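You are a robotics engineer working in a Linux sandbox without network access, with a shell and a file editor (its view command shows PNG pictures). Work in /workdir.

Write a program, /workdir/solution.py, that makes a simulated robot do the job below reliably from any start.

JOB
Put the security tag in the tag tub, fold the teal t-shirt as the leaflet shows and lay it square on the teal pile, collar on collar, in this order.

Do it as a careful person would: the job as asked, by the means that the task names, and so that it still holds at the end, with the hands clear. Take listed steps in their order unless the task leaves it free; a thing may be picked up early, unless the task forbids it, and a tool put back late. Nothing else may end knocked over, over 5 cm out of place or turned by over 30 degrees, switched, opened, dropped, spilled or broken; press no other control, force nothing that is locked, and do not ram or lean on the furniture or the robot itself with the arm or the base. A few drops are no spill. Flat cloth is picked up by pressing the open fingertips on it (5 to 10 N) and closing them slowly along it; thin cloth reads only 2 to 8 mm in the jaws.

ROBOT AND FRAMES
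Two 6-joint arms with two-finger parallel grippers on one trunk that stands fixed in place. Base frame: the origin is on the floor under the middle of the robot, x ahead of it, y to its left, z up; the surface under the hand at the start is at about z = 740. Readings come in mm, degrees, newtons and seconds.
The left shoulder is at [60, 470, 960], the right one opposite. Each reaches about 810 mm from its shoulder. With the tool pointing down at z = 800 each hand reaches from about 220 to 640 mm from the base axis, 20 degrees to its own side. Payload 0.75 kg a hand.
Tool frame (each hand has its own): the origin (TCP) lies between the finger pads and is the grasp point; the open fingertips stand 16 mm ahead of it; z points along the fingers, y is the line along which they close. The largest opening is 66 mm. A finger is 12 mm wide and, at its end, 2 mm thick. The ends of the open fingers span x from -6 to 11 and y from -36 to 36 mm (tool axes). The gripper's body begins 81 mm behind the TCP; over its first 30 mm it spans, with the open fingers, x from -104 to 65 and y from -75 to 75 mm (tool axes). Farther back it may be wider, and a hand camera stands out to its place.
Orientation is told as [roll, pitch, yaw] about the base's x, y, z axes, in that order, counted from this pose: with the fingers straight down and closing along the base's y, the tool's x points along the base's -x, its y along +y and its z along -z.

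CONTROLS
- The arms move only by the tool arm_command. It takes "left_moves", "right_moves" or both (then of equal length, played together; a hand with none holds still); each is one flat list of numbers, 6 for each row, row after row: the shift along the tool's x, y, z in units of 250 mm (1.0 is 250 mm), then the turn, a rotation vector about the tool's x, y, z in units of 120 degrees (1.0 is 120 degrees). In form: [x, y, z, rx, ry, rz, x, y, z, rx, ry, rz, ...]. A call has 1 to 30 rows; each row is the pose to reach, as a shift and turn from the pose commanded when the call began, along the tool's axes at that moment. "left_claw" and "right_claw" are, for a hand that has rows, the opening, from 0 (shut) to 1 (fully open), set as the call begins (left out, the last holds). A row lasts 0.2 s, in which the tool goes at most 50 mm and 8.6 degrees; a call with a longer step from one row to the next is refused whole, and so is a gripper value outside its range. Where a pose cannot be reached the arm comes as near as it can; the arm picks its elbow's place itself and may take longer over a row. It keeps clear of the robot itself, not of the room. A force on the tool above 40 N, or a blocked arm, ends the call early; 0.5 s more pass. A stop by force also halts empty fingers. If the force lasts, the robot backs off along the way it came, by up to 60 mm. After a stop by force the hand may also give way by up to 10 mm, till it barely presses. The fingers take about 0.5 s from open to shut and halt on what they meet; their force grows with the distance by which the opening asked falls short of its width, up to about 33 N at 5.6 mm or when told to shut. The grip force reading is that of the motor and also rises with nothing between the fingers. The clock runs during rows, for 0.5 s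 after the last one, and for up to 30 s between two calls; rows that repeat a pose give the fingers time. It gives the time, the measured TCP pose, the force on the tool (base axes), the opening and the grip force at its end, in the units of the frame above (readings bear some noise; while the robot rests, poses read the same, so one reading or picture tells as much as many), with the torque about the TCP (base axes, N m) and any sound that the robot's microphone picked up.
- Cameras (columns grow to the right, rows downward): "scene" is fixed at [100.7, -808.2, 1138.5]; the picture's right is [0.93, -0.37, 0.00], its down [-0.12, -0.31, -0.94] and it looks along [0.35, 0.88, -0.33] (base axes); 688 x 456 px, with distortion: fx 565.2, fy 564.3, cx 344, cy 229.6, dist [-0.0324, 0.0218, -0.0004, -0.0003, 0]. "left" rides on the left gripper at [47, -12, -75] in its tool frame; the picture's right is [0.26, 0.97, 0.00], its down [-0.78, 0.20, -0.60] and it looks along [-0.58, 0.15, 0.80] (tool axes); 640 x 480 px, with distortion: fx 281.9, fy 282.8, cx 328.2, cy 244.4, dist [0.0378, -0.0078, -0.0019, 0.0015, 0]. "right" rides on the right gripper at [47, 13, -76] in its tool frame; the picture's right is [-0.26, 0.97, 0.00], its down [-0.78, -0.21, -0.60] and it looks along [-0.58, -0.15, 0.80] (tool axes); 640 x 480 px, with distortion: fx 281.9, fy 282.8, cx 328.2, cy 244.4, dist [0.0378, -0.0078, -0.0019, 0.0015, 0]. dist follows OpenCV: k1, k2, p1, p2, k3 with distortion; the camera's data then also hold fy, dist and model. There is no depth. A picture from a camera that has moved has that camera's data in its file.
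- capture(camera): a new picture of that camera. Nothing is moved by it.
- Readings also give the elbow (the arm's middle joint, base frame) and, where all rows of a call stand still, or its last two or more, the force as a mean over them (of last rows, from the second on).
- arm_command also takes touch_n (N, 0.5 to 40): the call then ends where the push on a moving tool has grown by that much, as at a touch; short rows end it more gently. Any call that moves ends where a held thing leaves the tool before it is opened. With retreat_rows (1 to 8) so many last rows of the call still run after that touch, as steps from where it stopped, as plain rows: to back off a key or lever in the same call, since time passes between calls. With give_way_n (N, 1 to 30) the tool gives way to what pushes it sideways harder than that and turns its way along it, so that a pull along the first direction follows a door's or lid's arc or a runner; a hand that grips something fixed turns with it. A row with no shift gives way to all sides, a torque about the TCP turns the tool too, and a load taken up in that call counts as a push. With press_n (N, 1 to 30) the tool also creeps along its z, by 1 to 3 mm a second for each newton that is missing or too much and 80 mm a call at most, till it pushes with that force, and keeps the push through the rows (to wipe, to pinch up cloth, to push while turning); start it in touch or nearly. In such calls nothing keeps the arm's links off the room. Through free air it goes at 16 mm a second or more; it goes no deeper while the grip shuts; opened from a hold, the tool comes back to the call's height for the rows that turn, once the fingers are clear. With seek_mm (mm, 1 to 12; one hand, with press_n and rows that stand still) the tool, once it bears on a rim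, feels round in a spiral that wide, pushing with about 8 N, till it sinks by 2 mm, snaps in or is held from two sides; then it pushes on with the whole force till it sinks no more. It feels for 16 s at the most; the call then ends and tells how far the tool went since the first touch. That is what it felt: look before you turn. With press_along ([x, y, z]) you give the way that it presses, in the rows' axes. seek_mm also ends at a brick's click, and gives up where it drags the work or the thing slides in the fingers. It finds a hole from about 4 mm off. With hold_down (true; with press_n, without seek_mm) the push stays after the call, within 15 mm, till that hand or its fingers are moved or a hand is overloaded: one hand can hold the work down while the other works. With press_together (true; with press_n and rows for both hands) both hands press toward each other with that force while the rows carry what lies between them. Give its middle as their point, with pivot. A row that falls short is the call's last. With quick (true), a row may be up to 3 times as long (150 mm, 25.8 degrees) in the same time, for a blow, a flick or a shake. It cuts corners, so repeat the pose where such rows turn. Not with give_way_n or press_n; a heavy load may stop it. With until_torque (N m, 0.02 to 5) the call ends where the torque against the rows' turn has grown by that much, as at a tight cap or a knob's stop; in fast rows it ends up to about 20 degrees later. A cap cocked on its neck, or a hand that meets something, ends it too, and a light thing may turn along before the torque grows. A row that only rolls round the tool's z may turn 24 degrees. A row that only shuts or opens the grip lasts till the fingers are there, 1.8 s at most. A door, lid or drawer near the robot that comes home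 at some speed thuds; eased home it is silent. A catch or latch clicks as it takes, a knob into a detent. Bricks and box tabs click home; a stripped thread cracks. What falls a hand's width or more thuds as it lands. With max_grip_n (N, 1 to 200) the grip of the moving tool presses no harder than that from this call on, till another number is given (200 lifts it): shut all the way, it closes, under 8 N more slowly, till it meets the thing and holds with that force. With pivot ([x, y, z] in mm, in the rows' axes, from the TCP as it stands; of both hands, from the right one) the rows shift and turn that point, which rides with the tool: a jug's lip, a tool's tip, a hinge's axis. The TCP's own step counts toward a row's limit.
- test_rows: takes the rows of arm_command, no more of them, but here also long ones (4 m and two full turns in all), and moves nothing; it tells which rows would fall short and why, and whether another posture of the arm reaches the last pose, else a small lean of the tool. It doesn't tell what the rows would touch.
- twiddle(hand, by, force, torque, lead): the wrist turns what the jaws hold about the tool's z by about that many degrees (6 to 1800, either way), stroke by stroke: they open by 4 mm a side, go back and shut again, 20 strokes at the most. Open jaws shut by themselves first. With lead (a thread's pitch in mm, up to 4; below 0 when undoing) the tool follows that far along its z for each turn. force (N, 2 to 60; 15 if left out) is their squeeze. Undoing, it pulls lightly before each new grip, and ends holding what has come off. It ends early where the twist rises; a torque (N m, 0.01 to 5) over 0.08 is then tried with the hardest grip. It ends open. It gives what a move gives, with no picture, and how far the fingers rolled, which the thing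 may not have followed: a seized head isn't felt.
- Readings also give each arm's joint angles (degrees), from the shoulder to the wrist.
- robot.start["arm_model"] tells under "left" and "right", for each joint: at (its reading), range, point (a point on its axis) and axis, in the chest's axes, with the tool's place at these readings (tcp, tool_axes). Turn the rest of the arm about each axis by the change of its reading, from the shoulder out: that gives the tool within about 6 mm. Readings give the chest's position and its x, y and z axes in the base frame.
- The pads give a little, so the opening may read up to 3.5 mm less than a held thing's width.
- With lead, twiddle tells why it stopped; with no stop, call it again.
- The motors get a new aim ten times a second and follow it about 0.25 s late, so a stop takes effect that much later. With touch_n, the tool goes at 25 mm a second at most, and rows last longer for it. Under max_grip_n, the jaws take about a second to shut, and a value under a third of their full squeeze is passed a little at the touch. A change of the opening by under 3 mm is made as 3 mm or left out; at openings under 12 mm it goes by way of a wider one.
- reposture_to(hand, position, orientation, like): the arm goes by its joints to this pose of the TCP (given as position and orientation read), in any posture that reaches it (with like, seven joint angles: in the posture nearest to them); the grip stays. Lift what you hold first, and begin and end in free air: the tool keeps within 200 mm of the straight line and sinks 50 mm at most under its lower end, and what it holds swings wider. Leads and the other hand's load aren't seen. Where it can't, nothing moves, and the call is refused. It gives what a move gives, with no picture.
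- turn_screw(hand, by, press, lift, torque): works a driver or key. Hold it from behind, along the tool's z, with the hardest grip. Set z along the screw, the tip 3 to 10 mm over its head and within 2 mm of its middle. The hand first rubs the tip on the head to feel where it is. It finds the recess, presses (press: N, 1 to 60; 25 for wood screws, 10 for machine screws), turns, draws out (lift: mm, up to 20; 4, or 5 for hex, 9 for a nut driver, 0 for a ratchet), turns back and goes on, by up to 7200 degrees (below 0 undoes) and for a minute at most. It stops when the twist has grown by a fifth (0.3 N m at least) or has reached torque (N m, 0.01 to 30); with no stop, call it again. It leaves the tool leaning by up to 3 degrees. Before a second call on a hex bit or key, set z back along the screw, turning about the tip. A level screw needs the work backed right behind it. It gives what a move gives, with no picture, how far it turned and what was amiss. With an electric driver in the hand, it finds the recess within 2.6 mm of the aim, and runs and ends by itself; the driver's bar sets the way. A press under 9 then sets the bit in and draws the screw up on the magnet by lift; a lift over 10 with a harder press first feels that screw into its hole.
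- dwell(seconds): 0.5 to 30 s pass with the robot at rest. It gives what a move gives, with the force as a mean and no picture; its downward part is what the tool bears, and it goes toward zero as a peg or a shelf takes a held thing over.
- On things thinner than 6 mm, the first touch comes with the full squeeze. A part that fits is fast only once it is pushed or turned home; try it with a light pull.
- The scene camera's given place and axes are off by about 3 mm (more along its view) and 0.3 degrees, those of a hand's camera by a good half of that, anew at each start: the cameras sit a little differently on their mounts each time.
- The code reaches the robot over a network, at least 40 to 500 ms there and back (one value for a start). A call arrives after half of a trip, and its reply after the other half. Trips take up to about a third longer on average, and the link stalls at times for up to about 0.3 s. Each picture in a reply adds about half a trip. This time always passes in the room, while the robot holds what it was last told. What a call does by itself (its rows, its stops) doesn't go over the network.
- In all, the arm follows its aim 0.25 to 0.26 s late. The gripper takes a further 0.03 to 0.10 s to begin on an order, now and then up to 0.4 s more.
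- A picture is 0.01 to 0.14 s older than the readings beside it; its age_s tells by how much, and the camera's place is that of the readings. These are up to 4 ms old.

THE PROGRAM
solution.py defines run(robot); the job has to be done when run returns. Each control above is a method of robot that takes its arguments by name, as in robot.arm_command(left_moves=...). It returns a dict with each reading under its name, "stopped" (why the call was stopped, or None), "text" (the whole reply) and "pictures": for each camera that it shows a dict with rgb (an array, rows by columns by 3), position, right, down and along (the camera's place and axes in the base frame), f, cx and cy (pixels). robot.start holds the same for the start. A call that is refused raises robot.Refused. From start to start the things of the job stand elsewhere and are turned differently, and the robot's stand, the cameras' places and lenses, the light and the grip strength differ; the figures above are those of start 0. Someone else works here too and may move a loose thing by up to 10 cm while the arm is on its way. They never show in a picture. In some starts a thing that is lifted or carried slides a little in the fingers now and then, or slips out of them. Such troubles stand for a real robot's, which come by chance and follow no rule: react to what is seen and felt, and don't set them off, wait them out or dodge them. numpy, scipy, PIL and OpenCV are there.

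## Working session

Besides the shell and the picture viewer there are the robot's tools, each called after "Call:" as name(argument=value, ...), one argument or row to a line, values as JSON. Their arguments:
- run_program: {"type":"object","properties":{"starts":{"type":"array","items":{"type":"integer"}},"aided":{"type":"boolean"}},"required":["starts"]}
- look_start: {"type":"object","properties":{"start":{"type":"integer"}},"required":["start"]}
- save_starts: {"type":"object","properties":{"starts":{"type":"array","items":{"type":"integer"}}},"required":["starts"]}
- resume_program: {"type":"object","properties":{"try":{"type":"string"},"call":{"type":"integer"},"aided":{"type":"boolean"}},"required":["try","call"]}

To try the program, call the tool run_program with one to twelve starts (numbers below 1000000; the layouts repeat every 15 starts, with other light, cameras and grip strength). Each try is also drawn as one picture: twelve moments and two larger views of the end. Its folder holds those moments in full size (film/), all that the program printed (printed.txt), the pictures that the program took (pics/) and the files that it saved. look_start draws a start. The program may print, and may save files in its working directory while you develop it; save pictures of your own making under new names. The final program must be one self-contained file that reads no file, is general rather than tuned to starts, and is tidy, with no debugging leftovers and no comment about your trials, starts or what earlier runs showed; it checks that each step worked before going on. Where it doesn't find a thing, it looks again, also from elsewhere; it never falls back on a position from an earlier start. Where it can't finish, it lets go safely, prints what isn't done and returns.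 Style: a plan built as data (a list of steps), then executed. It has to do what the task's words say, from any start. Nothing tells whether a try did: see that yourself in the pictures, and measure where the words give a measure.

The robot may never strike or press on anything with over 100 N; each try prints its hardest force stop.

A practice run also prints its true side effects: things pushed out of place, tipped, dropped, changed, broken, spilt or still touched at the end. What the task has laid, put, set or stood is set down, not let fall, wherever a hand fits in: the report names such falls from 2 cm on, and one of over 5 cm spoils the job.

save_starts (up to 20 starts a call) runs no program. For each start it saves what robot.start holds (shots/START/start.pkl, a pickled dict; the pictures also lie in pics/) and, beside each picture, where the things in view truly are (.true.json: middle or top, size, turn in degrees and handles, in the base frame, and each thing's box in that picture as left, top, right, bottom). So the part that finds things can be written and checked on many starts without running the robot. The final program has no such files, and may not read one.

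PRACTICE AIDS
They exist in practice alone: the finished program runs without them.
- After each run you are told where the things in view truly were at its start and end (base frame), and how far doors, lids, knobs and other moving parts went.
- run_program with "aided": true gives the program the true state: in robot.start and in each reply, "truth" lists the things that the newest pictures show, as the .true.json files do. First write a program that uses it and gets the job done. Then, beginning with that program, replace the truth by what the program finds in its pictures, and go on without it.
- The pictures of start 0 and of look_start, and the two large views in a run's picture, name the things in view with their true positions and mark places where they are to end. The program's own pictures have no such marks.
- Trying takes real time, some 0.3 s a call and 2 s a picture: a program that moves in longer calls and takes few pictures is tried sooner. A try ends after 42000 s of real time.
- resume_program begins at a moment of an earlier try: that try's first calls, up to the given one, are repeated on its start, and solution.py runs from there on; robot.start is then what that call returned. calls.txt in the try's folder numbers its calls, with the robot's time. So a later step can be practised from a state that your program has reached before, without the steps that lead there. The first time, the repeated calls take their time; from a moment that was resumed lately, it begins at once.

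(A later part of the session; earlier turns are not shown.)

View /workdir/dev/m0.png

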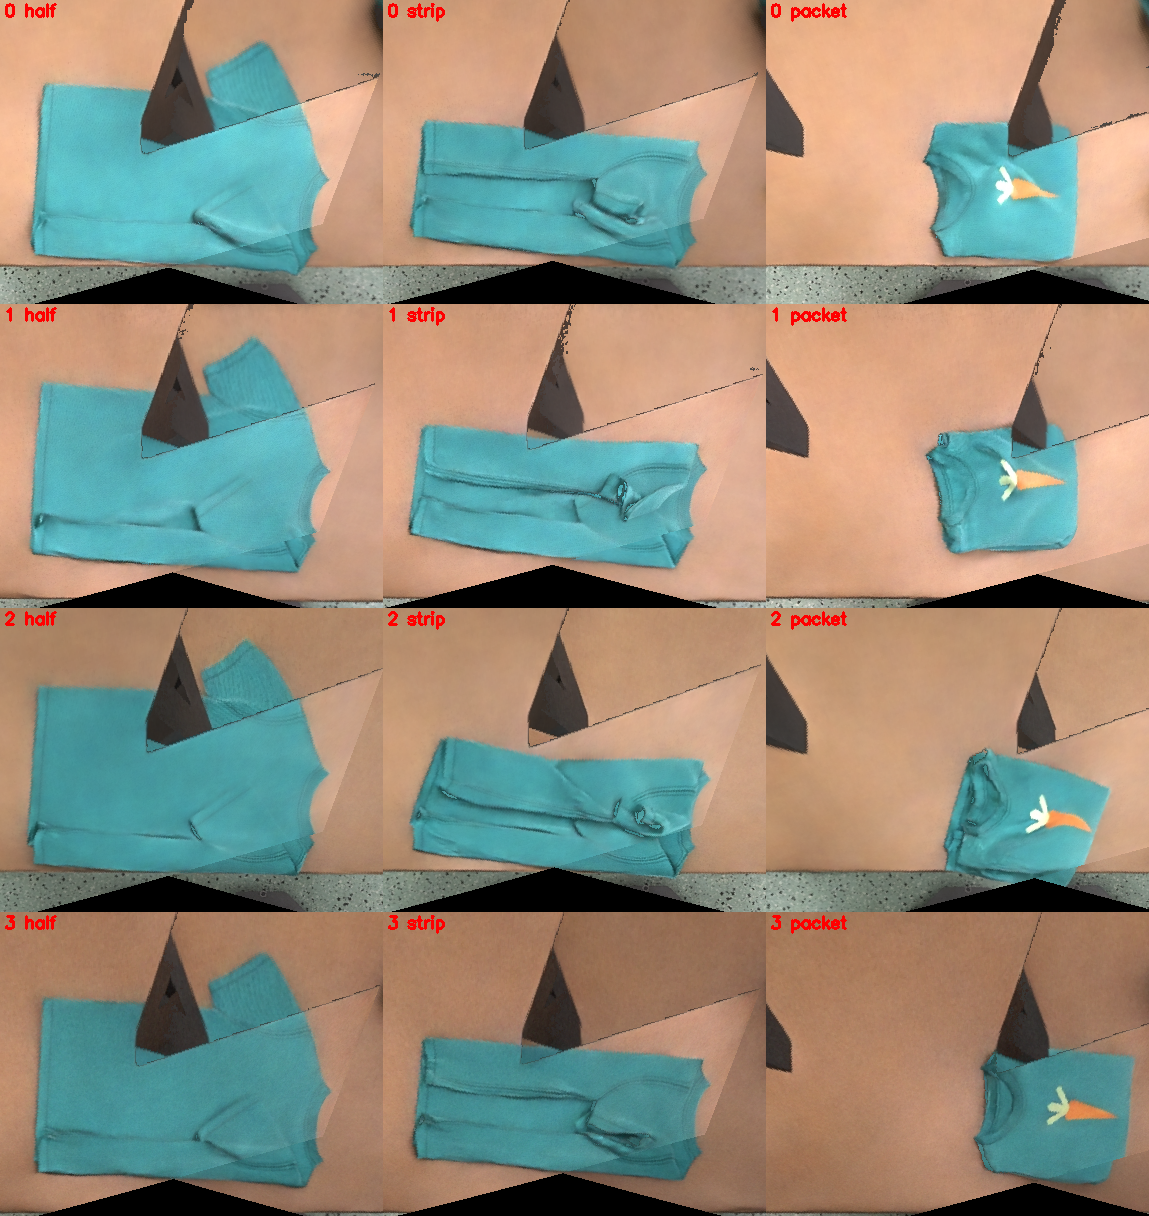

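View /workdir/dev/m1.png

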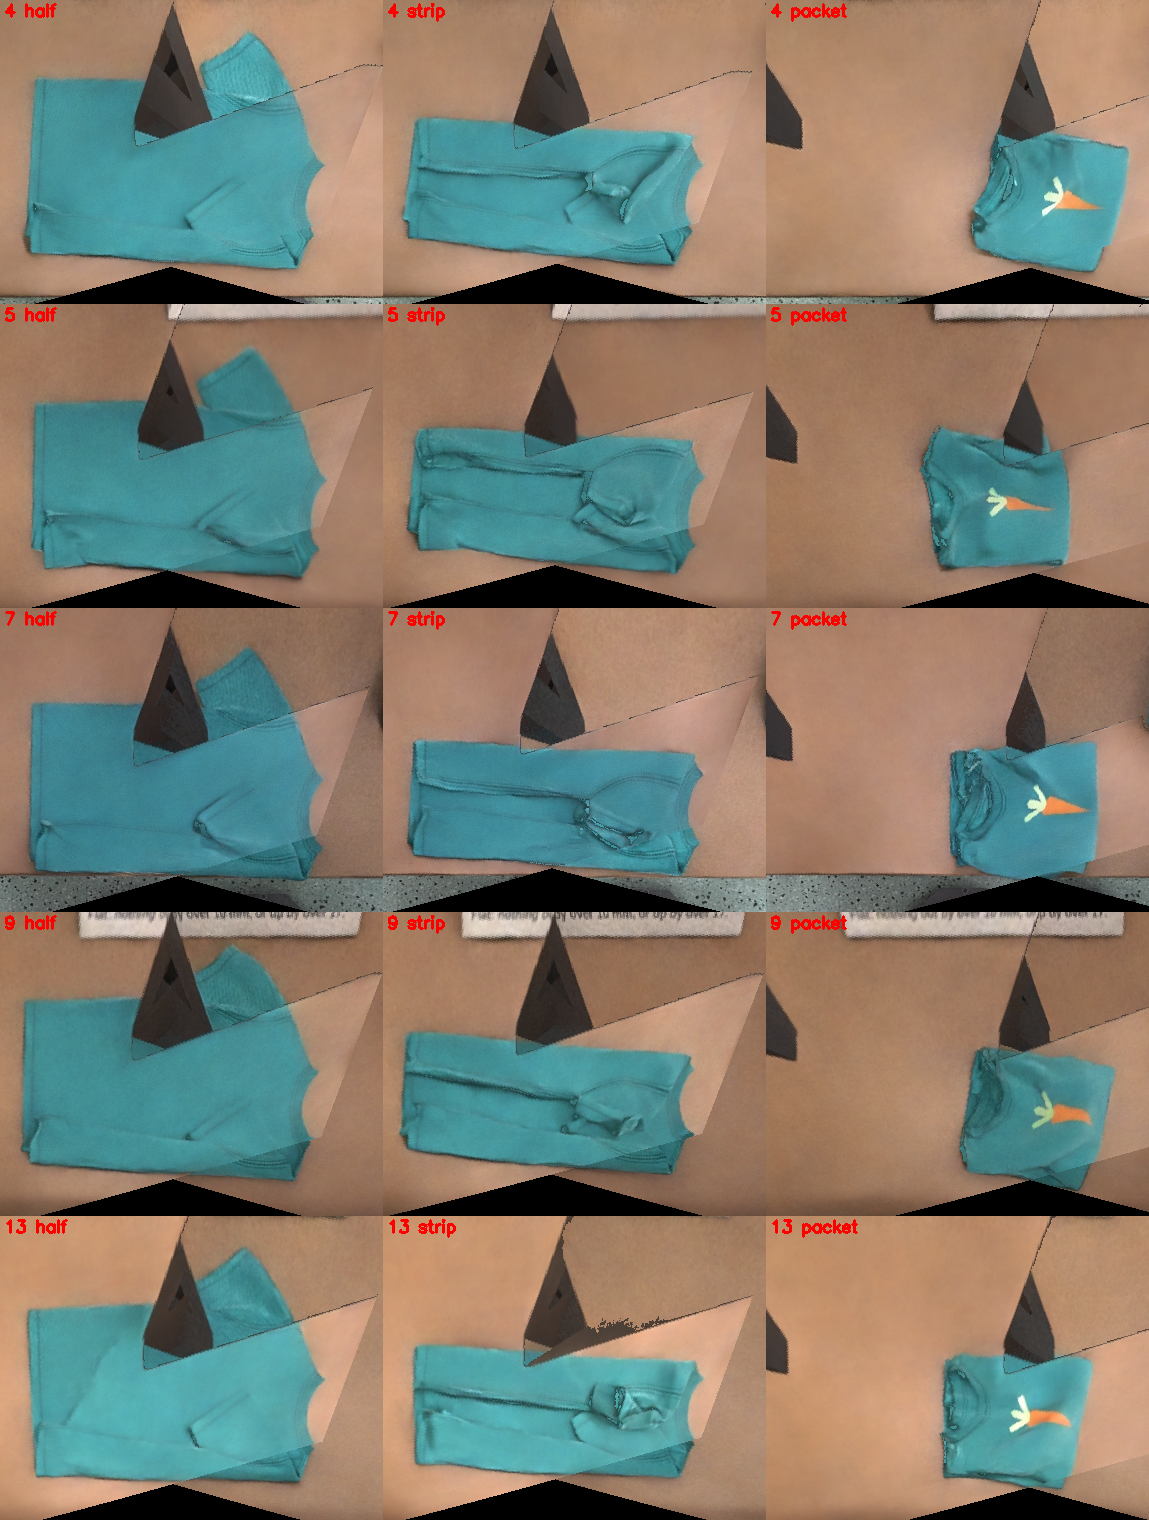

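```bash
cd /workdir; ls dev; ls runs | tail -20; cat dev/e11.py
```

```text
b.sh
ba0.pkl
ba0.py
ba1.py
c1.py
c2.py
c3.pkl
c3.py
c4.py
camerr.py
col.py
e1.py
e10.py
e11.py
e2.py
e3.py
e4.py
e5.py
e6.py
e7.py
e8.py
e9.py
fake.py
geo.py
k1.npy
k1.py
k2.py
kin.py
lag.py
lag2.py
lib0.py
m0.png
m1.png
m2.png
m3.png
m4.png
mont.py
o.py
o2.py
o3.py
off.py
p0.py
p1.py
p2.py
p3.py
p4.py
q1.py
q2.py
q3.py
q4.py
q5.py
r1.py
r2.py
r3.py
r4.py
r5.py
r6.py
r7.py
s1.py
s2.py
s3.py
s4.py
s5.py
seg.py
sheet.py
spy.py
t1.py
tpl.py
tr.py
x0.py
x1.py
y.png
z.png
z.py
011_start2
011_start3
011_start4
011_start5
011_start6
011_start7
011_start8
011_start9
012_start0
012_start1
012_start12
012_start13
012_start2
012_start3
012_start4
012_start5
012_start6
012_start7
012_start8
012_start9
# sleeve (kind, turn), shoulders (v, opening, height), transfer (kind, opening, lean)
VARS={0:(('tip',70),(76,40,260),('side',56,20)),1:(('seam',118),(76,40,260),('side',56,20)),2:(('seam',70),(70,48,260),('side',66,20)),3:(('tip',30),(76,40,300),('side',44,20)),
      4:(('seam',118),(70,48,300),('end',56,20)),5:(('tip',70),(76,48,230),('end',56,20)),6:(('seam',70),(76,34,260),('side',56,0)),7:(('tip',30),(70,40,260),('side',66,0)),
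      8:(('seam',118),(76,40,230),('end',66,20)),9:(('tip',70),(70,40,300),('side',44,35)),12:(('seam',70),(76,48,260),('side',56,35)),13:(('seam',118),(76,34,260),('end',44,20))}
def spread(cell, sv=128, tension=0, dz=6):
    H = cell.hands; L, R = cell.arms['left'], cell.arms['right']; so, co, ci, side = 36, 36, -100, 4
    Q = np.array([385., -45, -47])
    drag(cell, {'right': (-50, -100), 'left': (-10, 125)}, cell.shirt.pose.copy(), Q, 745, 0)
    views = cell.look_from({'left': way((290, 300), 1000, 0), 'right': way((440, -70), 1000, 45)}); tag('ov drag')
    shirt = Shape('teal', RUMPLED, Q, False); fit([shirt], views, limits=(40, 30, 20, 12, 8, 5)); P = shirt.pose
    top = Shape('teal', RUMPLED[14:], P, False); fit([top], views, limits=(12, 8, 5)); low = Shape('teal', RUMPLED[1:8], P, False); fit([low], views, limits=(15, 12, 8, 5))
    su = 109 - (sv - 52) * 41 / 99
    grips = {'right': straddle(R, placed((su, sv), top.pose), top.pose[2] + 195, so, 742, 60), 'left': straddle(L, placed(np.array([-248, 213]) + side * heading(-34), low.pose), min(low.pose[2] + ci, -140), co, 742, 125, 5)}
    if not grasp(cell, grips, {'right': so, 'left': co}): raise Trouble('first')
    ur, vr = su - (so - 7) * .97, sv - (so - 7) * .26; ul, vl = -335 + 28, 150
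    ys = -14 - ur; dy = ur - ul + tension; hang = 740 + 248 + vr; up = vl - vr; yl = -88; yr = 20; cturn = yl - grips['left'][3]
    def both(x, z): return {'right': way((x, ys), z, yr), 'left': way((x, ys + dy), z + up, yl)}
    def route_of(*pts): return {h: [p[h] for p in pts] for h in SIDES}
    H.follow(route_of({'right': way((480, -40), 870, 45), 'left': way((390, 270), 890, yl - cturn * .6)}, {'right': way((480, -55), 1000, 25), 'left': way((460, 285), 1040, yl - cturn * .2)}, both(500, hang + 25)), step=35)
    H.follow(route_of(both(626, hang + 18)), step=14, eased=True)
    H.settle(SIDES); H.stay(SIDES, 5); cell.look('scene'); tag('hang')
    H.follow(route_of(both(622, hang + 8), both(594, hang - 15), both(550, hang - 86), both(485, hang - 116), both(386, 890), both(284, 782)), step=25, eased=True)
    cell.look('scene', 'left', 'right'); tag('laid')
    H.follow({'right': [way((268, ys), 768, yr), way((264, ys), 759, yr), way((264, ys), 759, yr)], 'left': [way((277, ys + dy), 800, yl), way((287, ys + dy), 778, yl), way((305, ys + dy - 3), 753 + dz, yl)]}, step=15)
    cell.look('scene'); tag('near down')
    stroke(cell, {'left': 10, 'right': -70}, {'left': 748 + dz, 'right': 750 + dz}, 44)
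    return np.array([335., -14, -90.])

def far_fold(cell, P, kind, turn, dz=5):
    H = cell.hands; L, R = cell.arms['left'], cell.arms['right']
    views = cell.look_from({'left': way((270, 270), 1090, 0), 'right': way((270, -55), 1090, 0)}); cell.look('scene'); tag('ov half')
    shirt = Shape('teal', COLLAR[1:] + OPEN_SIDE + [(-335, 40, 742)], P, False); fit([shirt], views, limits=(45, 30, 20, 12, 8, 5)); P = shirt.pose.copy(); p = own(silhouette(cell, views, 745), P)
    near = [reach(p, 1, -1, a, b) for a, b in ((20, 70), (-140, -90), (-315, -265))]
    tip, corner = farthest(p, 85), farthest(p, 135); note('   half', P, shirt.support, 'near', np.array(near), 'tip', tip, 'corner', corner)
    edge = np.array([corner[0] + 20, reach(p, 1, 1, corner[0] + 10, corner[0] + 40)]); inward = 235 if kind == 'tip' else 215; tip = tip + (8 if kind == 'tip' else 26) * heading(-59)
    grips = {'right': straddle(R, placed(tip, P), P[2] + inward, 40, 742, 55), 'left': straddle(L, placed(edge, P), P[2] - 90, 40, 742, -90)}
    if not grasp(cell, grips, 40, 15): raise Trouble('far side')
    P[:2] += 20 * heading(P[2] + 85); routes = {}; far = np.clip(187 - near[0], 82, 102), np.clip(180 - near[2], 75, 105)
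    for h, (u, v), turn in (('right', tip + 33 * heading(inward), turn), ('left', edge - [0, 33], 0)):
        vc = np.interp(u, [-290, 45], far[::-1]); slope = (far[0] - far[1]) / 335
        routes[h] = gable(grips[h], way(placed((u + 2 * (v - vc) * slope, 2 * vc - v + 10), P), 757 + dz, grips[h][3] + turn))
    H.follow({h: r[:3] for h, r in routes.items()}, step=20); cell.look('scene'); tag('far up')
    H.follow({h: r[3:] for h, r in routes.items()}, step=20); cell.look('scene'); tag('far down')
    stroke(cell, {'left': P[2] - 90, 'right': P[2] - (55 if kind == 'tip' else 45)}, {'left': 751 + dz, 'right': 754 + dz}, 42)
    return P

def halve(cell, P, v, opening, height):
    H = cell.hands; L, R = cell.arms['left'], cell.arms['right']
    pts = view_shirt(cell, 'strip', 280, (270, -55), 748)
    P, length, widths = box(pts, P[2]); p = own(pts, P); d = heading(P[2]); hold = opening - 7
    sides = np.array([reach(p, 1, s, 130, 180) for s in (1, -1)]); mid = (sides[0] - sides[1]) / 2; v = v + (sides.sum() - 186) / 2
    tops = [reach(p, 0, 1, mid + s * v - 6, mid + s * v + 6) for s in (1, -1)]; note('   strip', P, length, widths, sides, np.array(tops))
    grips = {h: way(placed((top + 7 - opening / 2, mid + s * v), P), 745, P[2] + yaw, (lean, 0)) for h, s, top, yaw, lean in (('right', 1, tops[0], 90, -15), ('left', -1, tops[1], -90, -7))}
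    H.go({'left': way((grips['left'][0], 90), 950, -180), 'right': way((grips['right'][0], -170), 950, 0)})
    if not grasp(cell, grips, opening, 15): raise Trouble('shoulders')
    def at(s, h): return {k: arm_along(cell.arms[k], g + np.r_[s * d, 740 + h - g[2], 0, 0, 0]) for k, g in grips.items()}
    def route_of(*pts): return {h: [p[h] for p in pts] for h in SIDES}
    H.follow(route_of(at(45, 90), at(75, height - 60), at(80, height), at(68, 200)), step=22, eased=True)
    cell.look('scene', 'right', 'left'); tag('chest up')
    hem = np.mean([c[:2] for c in shirt_truth()['own_corners'][:2]], axis=0); s = (hem - (grips['left'] + grips['right'])[:2] / 2) @ d; note('   hem at', s)
    s = float(np.clip(s, -210, -60)) + hold - 20
    H.follow(route_of(at(s + 165, 185), at(s + 70, 95)), step=18, eased=True); cell.look('scene', 'right'); tag('chest half')
    H.follow(route_of(at(s + 22, 50), at(s, 28)), step=16); cell.look('scene', 'right'); tag('chest down')
    stroke(cell, {h: P[2] + 180 for h in SIDES}, {h: 764 for h in SIDES}, hold + 14, 22)
    H.go({'left': H.aim('left') + [10, 170, 90, 0, 0, 0], 'right': way((440, -120), 940, 0, (-14, 0))})
    return P[2] + 180

def arm_along(arm, point):
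    return arm.within_reach(point, -90 if arm.side == 'left' else 90)

def transfer(cell, turn, kind, opening, lean):
    H = cell.hands; R = cell.arms['right']; pile = cell.pile.pose
    pts = view_shirt(cell, 'packet', 280, (130, -170), 755)
    P, length, widths = box(pts, turn); p = own(pts, P); note('   packet', P, length, widths)
    H.go({'left': way((330, 330), 900, -90, (0, -40))})
    out = -90 if kind == 'side' else 180; edge = border(p, out, -25, 25); size = edge + border(p, out + 180, -70, 70); half = 94 if kind == 'side' else 116; d = heading(P[2] + out + 180)
    g = way(placed((edge + 7 - opening / 2) * heading(out), P), 748, P[2] + (0 if kind == 'side' else 90))
    H.go({'right': raised(g, 200)})
    if not grasp(cell, {'right': g}, opening, 20): raise Trouble('packet')
    hold = .66 * opening; hang = size - hold + 8; top = 802 + hang + 45
    H.follow({'right': [way(g[:2] + 25 * d, 790, g[3]), way(g[:2] + (size - 70) * d, 740 + size - 45, g[3]), way(g[:2] + (size - 65) * d, top, g[3])]}, step=22, eased=True)
    cell.look('scene', 'left'); tag('packet up')
    yaw = g[3] + pile[2] - P[2]; end = half - hold
    def at(s, up, lean): return R.leaning(way(placed(s * heading(out), pile), 802 + up, yaw), pile[2] + out + 180, lean)
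    H.follow({'right': [at(-half - 12, top - 802, 0)]}, step=25, eased=True); H.settle(['right']); H.stay(['right'], 5); cell.look('scene', 'left'); tag('over pile')
    H.follow({'right': [at(-half - 10, hang + 12, 0), at(-half + 22, hang - 15, lean / 3), at(end - 45, 75, lean * .7), at(end, 34, lean)]}, step=16, eased=True); cell.look('scene', 'right'); tag('on pile')
    H.stay(['right'], opening=36)
    H.follow({'right': [at(end + 30, 34, lean), at(end + 60, 38, lean), at(end + 60, 130, lean / 3)]}, step=18)
    H.go({'right': way(placed((-90, 0), pile), 1090, pile[2])}, opening=66); cell.look('right', 'scene'); tag('ov end')
    H.go({'right': way(placed((-20, 230), pile), 880, pile[2] - 80)}); cell.look('right'); tag('side')

def run(robot):
    robot = Spy(robot); cell = Cell(robot); H = robot.hands = cell.hands
    try:
        k = layout(robot); sleeve, shoulders, carry = VARS[k]; note('VAR', k, VARS[k])
        survey(cell); note('   pile', cell.pile.pose)
        try: move_tag(cell)
        except Trouble as e: note('TROUBLE', e); H.go({h: raised(H.aim(h), 100) for h in SIDES}, opening=66)
        P = spread(cell)
        P = far_fold(cell, P, *sleeve)
        turn = halve(cell, P, *shoulders)
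        transfer(cell, turn, *carry)
    except Trouble as e: note('TROUBLE', e)
    except robot.Refused as e: note('REFUSED', e)
    finally: robot.save()
```

```bash
cd /workdir/dev; cat p0.py p1.py
```

```text
"""Puts the security tag in its tub, folds the teal t-shirt and lays it on the teal pile."""
import cv2
import numpy as np
from scipy.linalg import block_diag

SIDES = ("left", "right")
TABLE = 740.0


class Trouble(Exception):
    """A step did not work."""


# ---------------------------------------------------------------- geometry

def rotation(vector):
    """Matrix of a rotation vector given in degrees."""
    return cv2.Rodrigues(np.radians(np.asarray(vector, float)))[0]


def rotation_vector(matrix):
    return np.degrees(cv2.Rodrigues(matrix)[0].ravel())


def about_y(angle):
    return rotation([0, angle, 0])


def about_z(angle):
    return rotation([0, 0, angle])


def heading(angle):
    return np.array([np.cos(np.radians(angle)), np.sin(np.radians(angle))])


def bearing(vector):
    return np.degrees(np.arctan2(vector[1], vector[0]))


def wrap(angle, middle=0.0, period=360.0):
    """The equivalent of an angle that is nearest to middle."""
    return (angle - middle + period / 2) % period - period / 2 + middle


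def placed(points, pose):
    """Points of a thing's own frame, with the thing at pose (x, y, turn)."""
    points = np.array(points, float)
    points[..., :2] = points[..., :2] @ about_z(pose[2])[:2, :2].T + pose[:2]
    return points


# ---------------------------------------------------------------- arms

DOWN = np.diag([-1.0, 1.0, -1.0])
UPPER_ARM, FOREARM, HAND, FINGERTIP, OPENING = 305.9, 300.0, 200.0, 16.0, 66.0
JOINT_FRICTION = np.array([0.2, 0.5, 0.5, 0.1, 0.15, 0.27])  # degrees that each joint trails by


def way(xy, z, yaw, lean=(0.0, 0.0)):
    """A waypoint: fingertips, yaw, and the degrees that the fingers lean toward x and y."""
    return np.array([xy[0], xy[1], z, yaw, lean[0], lean[1]], float)


def raised(point, by):
    return point + [0, 0, by, 0, 0, 0]


class Arm:
    """Kinematics of one arm, and what has been learnt about its errors."""

    def __init__(self, side, reading):
        self.side = side
        self.shoulder = np.array([60.0, 470.0 if side == "left" else -470.0, 960.0])
        self.offsets = np.zeros(6)  # true joint angles less those read
        self.play = np.zeros(6)  # from -1 to 1: the way that each joint last moved
        self.trim = np.zeros(6)  # shift and turn added to every command
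        self.command = self.read(reading)
        self.aim = self.waypoint(reading)
        self.angles = self.joints(*self.command)

    def read(self, reading):
        roll, pitch, yaw = reading[self.side + "_orientation"]
        axes = about_z(yaw) @ about_y(pitch) @ rotation([roll, 0, 0]) @ DOWN
        return np.array(reading[self.side + "_position"], float), axes

    def joints(self, position, axes):
        wrist = position - HAND * axes[:, 2] - self.shoulder
        span = np.linalg.norm(wrist)
        slope = np.arctan2(np.hypot(*wrist[:2]), wrist[2])
        corner = [np.arccos(min(1.0, (a * a + span * span - b * b) / (2 * a * span)))
                  for a, b in ((UPPER_ARM, FOREARM), (FOREARM, UPPER_ARM))]
        upper, fore = np.degrees([slope - corner[0], slope + corner[1]])
        m = (about_z(bearing(wrist)) @ about_y(fore)).T @ axes
        return np.array([bearing(wrist), upper, fore - upper, bearing(m[:2, 2]),
                         np.degrees(np.arccos(np.clip(m[2, 2], -1, 1))), bearing([-m[2, 0], m[2, 1]])])

    def pose(self, q):
        upper = about_z(q[0]) @ about_y(q[1])
        fore = upper @ about_y(q[2])
        axes = fore @ about_z(q[3]) @ about_y(q[4]) @ about_z(q[5])
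        return self.shoulder + UPPER_ARM * upper[:, 2] + FOREARM * fore[:, 2] + HAND * axes[:, 2], axes

    def waypoint(self, reading):
        """Where the fingertips truly are."""
        position, axes = self.pose(self.joints(*self.read(reading)) + self.offsets)
        fingers = axes[:, 2]
        lean = heading(bearing(fingers)) * np.degrees(np.arccos(np.clip(-fingers[2], -1, 1)))
        upright = rotation([-lean[1], lean[0], 0]) @ axes
        tip = position + FINGERTIP * fingers
        yaw = wrap(bearing(-upright[:2, 0]), bearing(tip - self.shoulder))
        return way(tip, tip[2], yaw, lean)

    def angles_at(self, point):
        """Joint readings that put the fingertips at a waypoint."""
        axes = rotation([point[5], -point[4], 0]) @ about_z(point[3]) @ DOWN
        return self.joints(point[:3] - FINGERTIP * axes[:, 2], axes) - self.offsets

    def offsets_prior(self):
        """Inverse covariance of the offsets: they turn the hand by degrees, yet shift it by little."""
        q = self.angles_at(way((400, self.shoulder[1] / 2), TABLE + 40, 0))
        shifts = np.array([self.pose(q + change)[0] - self.pose(q)[0] for change in np.eye(6)])
        return np.diag(np.array([1.0, 0.7, 0.7, 2.5, 2.0, 2.5]) ** -2) + shifts @ shifts.T / 2.5 ** 2

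    def reaches(self, point):
        q = self.angles_at(point)
        return q[1] < 78 and q[2] > 24 and q[4] < 122

    def within_reach(self, point, direction=None):
        """The waypoint with the least lean added, outward if not told, that the arm needs."""
        if self.reaches(point):
            return point
        if direction is None:
            direction = bearing(point[:3] - self.shoulder)
        lean = np.r_[0, 0, 0, 0, heading(direction)]
        enough = next((t for t in range(6, 61, 6) if self.reaches(point + t * lean)), None)
        if enough is None:
            raise Trouble(f"the {self.side} hand cannot reach {point[:3].round()}")
        for step in (3.0, 1.5, 0.75, 0.4):
            if self.reaches(point + (enough - step) * lean):
                enough -= step
        return point + enough * lean

    def leaning(self, point, direction, wanted):
        """The waypoint leaning toward a bearing by as much of wanted as keeps the wrist from straightening."""
        step = np.r_[0, 0, 0, 0, heading(direction)]
        for _ in range(int(wanted)):
            q = self.angles_at(point + step)
            if q[4] < 22 or abs(q[3]) > 80 or abs(q[5]) > 165:
                break
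            point = point + step
        return point

    def lead(self, point):
        """The pose to command next so that the arm, for all its friction, gets to a waypoint."""
        q = self.angles_at(self.within_reach(point))
        self.play = np.clip(self.play + (q - self.angles) / 0.15, -1, 1)
        self.angles, self.aim = q, point
        position, axes = self.pose(q + JOINT_FRICTION * self.play)
        return position + self.trim[:3], rotation(self.trim[3:]) @ axes

    def rows(self, poses):
        """The poses as rows of one call."""
        (position, axes), self.command = self.command, poses[-1]
        return [float(value) for p, a in poses
                for value in np.r_[axes.T @ (p - position) / 250, rotation_vector(axes.T @ a) / 120]]

    def miss(self, reading):
        """Shift and turn from where the hand rests to where it should."""
        (position, axes), (wanted, wanted_axes) = self.read(reading), self.pose(self.angles)
        return np.r_[wanted - position, rotation_vector(wanted_axes @ axes.T)]

    def resume(self, reading):
        """Takes the place where a call left the hand as the one that was commanded."""
        self.angles = self.joints(*self.read(reading))
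        self.command = self.lead(self.waypoint(reading))


class Hands:
    """Moves both arms through waypoints."""

    def __init__(self, robot):
        self.robot = robot
        self.reading = dict(robot.start)
        self.arms = {side: Arm(side, robot.start) for side in SIDES}

    def aim(self, side):
        return self.arms[side].aim.copy()

    def width(self, side):
        return self.reading[side + "_grip_width"]

    def send(self, paths, opening=None, **options):
        for side, poses in paths.items():
            options[side + "_moves"] = self.arms[side].rows(poses)
            if opening is not None:
                options[side + "_claw"] = (opening[side] if isinstance(opening, dict) else opening) / OPENING
        reply = self.robot.arm_command(**options)
        self.reading.update(reply)
        cut_short = reply["stopped"] or ("out of reach" in reply["text"] and "a pose is out of reach")
        if cut_short:
            for side in paths:
                self.arms[side].resume(reply)
            raise Trouble(f"a move ended early: {cut_short}")

    def follow(self, routes, step=42.0, eased=False, **options):
        """Plays routes of equally many waypoints together, in rows of at most step mm.

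        Eased, the hands take a second to start and to stop, so that hanging cloth does not swing.
        """
        legs = np.array([[self.arms[side].aim, *points] for side, points in routes.items()])
        change = np.diff(legs, axis=1)
        cuts = np.maximum(np.linalg.norm(change[..., :3], axis=2) / (2 if eased else 5),
                          np.linalg.norm(change[..., 3:], axis=2)).max(axis=0)
        fine = [legs[:, leg] + share * change[:, leg]
                for leg, count in enumerate(cuts) for share in np.linspace(0, 1, int(count) + 2)[1:]]
        poses = [[self.arms[side].lead(point) for side, point in zip(routes, points)] for points in fine]
        rows = [[self.arms[side].command for side in routes]]
        for done, (now, after) in enumerate(zip(poses, poses[1:])):
            limit = min(step, np.sqrt(0.8 * step * min(done, len(poses) - done))) if eased else step
            if any(np.linalg.norm(p - q) > limit or np.linalg.norm(rotation_vector(a.T @ b)) > 8
                   for (p, a), (q, b) in zip(rows[-1], after)):
                rows.append(now)
        rows.append(poses[-1])
        for first in range(1, len(rows), 30):
            self.send(dict(zip(routes, zip(*rows[first:first + 30]))), **options)

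    def go(self, targets, **options):
        self.follow({side: [point] for side, point in targets.items()}, **options)

    def stay(self, sides, rows=1, **options):
        self.send({side: [self.arms[side].command] * rows for side in sides}, **options)

    def settle(self, sides):
        """In free air: adds what the hands miss their aims by to the commands that follow."""
        for side in sides:
            self.arms[side].trim += self.arms[side].miss(self.reading)
```

```bash
cd /workdir/dev; cat x0.py x1.py spy.py; cat s3.py s4.py s5.py
```

```text
CENTRES={0:(501,142),1:(430,76),2:(499,60),3:(442,114),4:(464,99),5:(414,80),6:(478,105),7:(489,132),8:(462,107),9:(431,35),10:(434,-29),11:(433,118),12:(431,1),13:(419,25),14:(443,178)}
def layout(robot):
    t=[t for t in robot.start['truth'] if t['name']=='teal t-shirt'][0]['centre']
    return min(CENTRES,key=lambda k:np.hypot(CENTRES[k][0]-t[0],CENTRES[k][1]-t[1]))
def tag(name):
    LOG[-1].setdefault('tags', []).append(name); note('####', name)
def shirt_truth():
    for d in LOG[::-1]:
        for t in d.get('truth', []):
            if 'own_corners' in t: return t
def level_grip(arm, xy, z, axis, near_yaw=None):
    out = bearing(np.array(xy[:2]) - arm.shoulder[:2])
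    yaw = wrap(axis - 90, out if near_yaw is None else near_yaw, 180)
    try: point = arm.within_reach(way(xy, z - 14, yaw), wrap(yaw, out, 180))
    except Trouble: point = arm.within_reach(way(xy, z - 14, yaw))
    return raised(point, 14 + 6 * np.sin(np.radians(np.linalg.norm(point[4:]))))
def trace(cell, points, pose, views, rough=(40, 30, 20, 12), spread=5):
    rigid = Shape("teal", points, pose, False)
    fit([rigid], views, limits=rough)
    shape = Shape("teal", points, rigid.pose, False, supple(points, spread))
    fit([shape], views, limits=(25, 15, 10, 6))
    note('   trace', shape.pose, shape.support)
    return shape
def overview(cell, name=''):
    views = cell.look_from({'left': way((430, 360), 1070, -90), 'right': way((400, -200), 1070, 85)}) + cell.look('scene')
    tag('ov ' + name); return views
def slide(cell, starts, ends, press=12, opening=66):
    H = cell.hands
    H.follow({s: [raised(p, 70), raised(p, 22)] for s, p in starts.items()}, opening=opening); H.settle(starts)
    H.go({s: raised(p, -press) for s, p in starts.items()}, step=20)
    H.go({s: raised(p, -press) for s, p in ends.items()}, step=15)
    H.go({s: raised(p, 60) for s, p in ends.items()}, step=25)
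def edge_grip(cell, side, edge, inward, tilt, opening, outside, advance, press, near_yaw=None):
    H = cell.hands; d = heading(inward); c, s = heading(tilt); half = opening / 2 + 1
    xy = edge[:2] + (half * c - outside) * d
    if tilt: g = way(xy, 740 + half * s, wrap(inward + 90, bearing(xy - cell.arms[side].shoulder[:2]) if near_yaw is None else near_yaw, 180), tilt * d)
    else: g = level_grip(cell.arms[side], xy, 742, inward, near_yaw)
    H.follow({side: [raised(g, 70), raised(g, 22)]}, opening=opening); H.settle([side])
    H.go({side: raised(g, -press)}, step=14)
    g = g + np.r_[advance * d, 0, 0, 0, 0]
    if advance: H.go({side: raised(g, -press)}, step=8)
    cell.look(side); tag('before ' + side)
    H.stay([side], opening=0)
    return g

FINE = np.stack(np.meshgrid(np.arange(140, 780, 2.0), np.arange(-640, 700, 2.0)), -1)

def silhouette(cell, views, z):
    """The shirt's outline on the table, as points."""
    points = np.dstack([FINE, np.full(FINE.shape[:2], z)]); votes = 0
    for view in views:
        eye = view.frame()[0]; pile = cell.pile.points()
        shadow = eye[:2] + (pile[:, :2] - eye[:2]) * ((eye[2] - z) / (eye[2] - pile[:, 2:]))
        clear = 1 - footprint((shadow - FINE[0, 0]) * 2, 24, 0, FINE.shape[:2], True)
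        votes = votes + view.sample("teal", points) * clear - view.sample("table", points)
    cells = cv2.morphologyEx((cv2.GaussianBlur(votes, (0, 0), 1.0) > 0.3).astype(np.uint8), cv2.MORPH_CLOSE, np.ones((5, 5)))
    contour = max(cv2.findContours(cells, cv2.RETR_EXTERNAL, cv2.CHAIN_APPROX_NONE)[0], key=cv2.contourArea)
    out = FINE[0, 0] + 2.0 * contour[:, 0]
    LOG[-1]['contour'] = out
    return out

def own(points, pose):
    return (np.asarray(points)[..., :2] - pose[:2]) @ about_z(pose[2])[:2, :2]

def farthest(points, direction):
    reach = points @ heading(direction)
    return points[reach > reach.max() - 2].mean(axis=0)

def border(points, direction, low, high):
    """How far the points reach toward a bearing, within a band across it."""
    along, across = own(points, [0, 0, direction]).T
    steps = np.arange(low, high, 4.0)
    return np.median([along[np.abs(across - s) <= 2].max() for s in steps if (np.abs(across - s) <= 2).any()])

def box(points, turn):
    """Middle, turn, length and width of a roughly oblong outline."""
    for _ in range(3):
        p = own(points, [0, 0, turn]); low, high = np.percentile(p, [3, 97], axis=0); mid = (low + high) / 2; half = (high - low) / 2; p = p - mid
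        ends = [(border(p, 90, -b, -a), -border(p, -90, a, b)) for a, b in (np.array([-.8, -.3]) * half[0], np.array([.2, .7]) * half[0])]
        centre = np.mean(ends, axis=1); front, back = border(p, 0, -.7 * half[1], .7 * half[1]), -border(p, 180, -.7 * half[1], .7 * half[1])
        middle = placed(mid + [(front + back) / 2, centre.mean()], [0, 0, turn])
        turn = turn + np.degrees(np.arctan2(centre[1] - centre[0], half[0]))
    return np.r_[middle, turn], front - back, -np.diff(ends, axis=1).ravel()

def view_shirt(cell, name, x, ys, z=745):
    views = cell.look_from({'left': way((x, ys[0]), 1090, 0), 'right': way((x, ys[1]), 1090, 0)})
    cell.look('scene'); tag('ov ' + name)
    return silhouette(cell, views, z)

def firm(arm, point):
    """The waypoint that presses the fingertips on the spot with about 10 N."""
    return raised(point, -np.clip(2 + (np.linalg.norm(point[:2] - arm.shoulder[:2]) - 300) / 35, 3, 12))

def press_on(cell, spots, opening):
    H = cell.hands
    H.follow({s: [raised(p, 65), raised(p, 20)] for s, p in spots.items()}, opening=opening); H.settle(spots)
    aims = {s: firm(cell.arms[s], p) for s, p in spots.items()}
    H.go(aims, step=12)
    short = {s: spots[s][2] - cell.arms[s].waypoint(H.reading)[2] for s in spots}; note('   short', short)
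    if max(short.values()) > 3:
        for s in spots: cell.arms[s].trim[2] -= np.clip(short[s], 0, 5)
        H.go(aims, step=12)

def grasp(cell, grips, opening, lift=22):
    H = cell.hands
    press_on(cell, grips, opening); cell.look(*grips); tag('before')
    H.stay(grips, opening=0)
    H.go({s: raised(g, lift) for s, g in grips.items()}, step=20)
    return min(H.width(s) for s in grips) > 0.8

def drag(cell, spots, start, goal, z, axis=90, opening=66):
    H = cell.hands
    def at(pose, near): return {s: level_grip(cell.arms[s], placed(p, pose), z, pose[2] + axis, near.get(s)) for s, p in spots.items()}
    mid = at((start + goal) / 2, {}); near = {s: p[3] for s, p in mid.items()}
    press_on(cell, at(start, near), opening)
    path = [at(start + t * (goal - start), near) for t in np.linspace(0, 1, 7)[1:]]
    H.follow({s: [firm(cell.arms[s], p[s]) for p in path] for s in spots}, step=16)
    H.go({s: raised(p, 70) for s, p in path[-1].items()}, step=25)

def stroke(cell, ways, z, length=48, opening=20):
    H = cell.hands
    H.stay(ways, opening=opening)
    at = lambda s, d, zz: np.r_[H.aim(s)[:2] + d * heading(ways[s]), zz, H.aim(s)[3:]]
    H.follow({s: [at(s, 14, z[s]), at(s, length, z[s]), at(s, length + 5, z[s] + 70)] for s in ways}, step=15)

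def swing(start, crease, end, shares, rise=.85):
    r = np.linalg.norm(end[:2] - crease[:2])
    return [np.r_[crease[:2] + (end[:2] - crease[:2]) * -np.cos(np.pi * t), max(745 + rise * r * np.sin(np.pi * t), end[2] * (t > .5)), start[3:] + t * (end[3:] - start[3:])] for t in shares] + [end]

def straddle(arm, edge, inward, opening, z, near_yaw, outside=7):
    return level_grip(arm, edge[:2] + (opening / 2 - outside) * heading(inward), z, inward, near_yaw)

def gable(start, end, rise=.92):
    """Waypoints that fold cloth over while it hangs straight down from the fingers."""
    r = np.linalg.norm(end[:2] - start[:2]) / 2
    return [np.r_[(start + t * (end - start))[:2], max(744 + rise * r * h, end[2] * (t > .5) + 3), (start + t * (end - start))[3:]] for t, h in ((.12, .3), (.44, .95), (.56, 1), (.9, .28))] + [end]

def reach(p, axis, sign, low, high):
    band = p[(p[:, 1 - axis] > low) & (p[:, 1 - axis] < high), axis] * sign
    return np.median(band[band > band.max() - 8])


import pickle, time
np.set_printoptions(precision=1, suppress=True, linewidth=200)
LOG = []
def note(*a):
    with open('notes.txt', 'a') as f: print(*a, file=f)
class Spy:
    def __init__(s, robot):
        s.r = robot; s.start = robot.start; s.Refused = robot.Refused; s.hands = None; s.n = 0; s.t0 = time.time()
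        LOG.append({**robot.start, 'call': 'start'})
    def __getattr__(s, name):
        def f(**kw):
            rep = getattr(s.r, name)(**kw); s.n += 1
            d = {**rep, 'call': name, 'n': s.n, 'args': {k: v for k, v in kw.items() if 'moves' not in k}}; LOG.append(d)
            if name == 'arm_command':
                for h in SIDES:
                    if h + '_moves' in kw and s.hands:
                        a = s.hands.arms[h]; m = a.miss(rep); d[h + '_dbg'] = dict(angles=a.angles.copy(), play=a.play.copy(), trim=a.trim.copy(), aim=a.aim.copy(), offsets=a.offsets.copy())
                        note(f"{s.n:3d} t={rep['time']:.1f} w={time.time()-s.t0:.0f} {h[0]} n={len(kw[h+'_moves'])//6} at={a.waypoint(rep)} miss={m[:3]} F={np.array(rep[h+'_ft_force'])} g={rep[h+'_grip_width']} gf={rep[h+'_finger_force']} {str(rep['stopped'])[:90] if rep['stopped'] else ''}")
            else: note(f"{s.n:3d} {name} {kw if name!='test_rows' else ''}")
            for t in rep.get('truth', []):
                if t['name'] == 'teal t-shirt' and name == 'capture' and kw['camera'] == 'scene': note('    SHIRT', t.get('own_corners'), 'neck', t.get('neck'), 'top', t.get('top_z'), 'open', t.get('lies_open'))
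            return rep
        return f
    def save(s):
        for d in LOG:
            for p in d.get('pictures', {}).values():
                if not isinstance(p['rgb'], bytes): p['rgb'] = cv2.imencode('.png', p['rgb'])[1].tobytes()
        pickle.dump(LOG, open('log.pkl', 'wb'))
from off import *
run=int(sys.argv[1]); names=sys.argv[2].split(','); cols=int(sys.argv[3]); ims=[]
for st in map(int,sys.argv[4:]):
    L,arms,V=calibrated(run,st)
    for n in names: ims.append(label(top(L,V,'ov '+n,x0=190,x1=650,y0=-210,y1=370,s=.66),f'{st} {n}'))
grid(ims,cols)
from off import *
# run, "tag:cam:x:y:z:r,..." starts ; centre 'p' = pile
run=int(sys.argv[1]); specs=[s.split(':') for s in sys.argv[2].split(',')]; cols=int(sys.argv[3]); ims=[]
for st in map(int,sys.argv[4:]):
    L,arms,V=calibrated(run,st)
    T=[t for d in L for t in d.get('truth',[]) if 'folded' in t['name']]
    for name,cam,*c in specs:
        name=name.replace('_',' '); t=tagged(L,V,name.rstrip('0123456789')); i=int(name[len(name.rstrip('0123456789')):] or 0)
        vs=[v for v in t[i] if v.cam==cam] if len(t)>i else []
        if not vs: ims.append(np.zeros((240,320,3),np.uint8)); continue
        if not c: im=cv2.resize(vs[0].rgb[:,:,::-1] if cam=='scene' else vs[0].rgb[::-1,::-1,::-1],(320,240),interpolation=cv2.INTER_AREA)
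        elif c[0]=='p': im=crop(vs[0],[*T[0]['centre'][:2],float(c[1])],float(c[2]),320,240)
        else: im=crop(vs[0],[float(x) for x in c[:3]],float(c[3]),320,240)
        ims.append(label(im,f'{st} {name}'))
grid(ims,cols)
from off import *
run=int(sys.argv[1])
for st in map(int,sys.argv[3:]):
    L=pickle.load(open(f'/workdir/runs/{run:03d}_start{st}/log.pkl','rb'))
    for d in L:
        for n in d.get('tags',[]):
            if n in sys.argv[2].replace('_',' ').split(','):
                t=[t for t in d.get('truth',[]) if 'own_corners' in t]
                if t: print(st,n.ljust(9),' '.join(str(np.array(c,int)) for c in t[0]['own_corners']),'neck',np.array(t[0]['neck'],int),t[0].get('top_z'))
```

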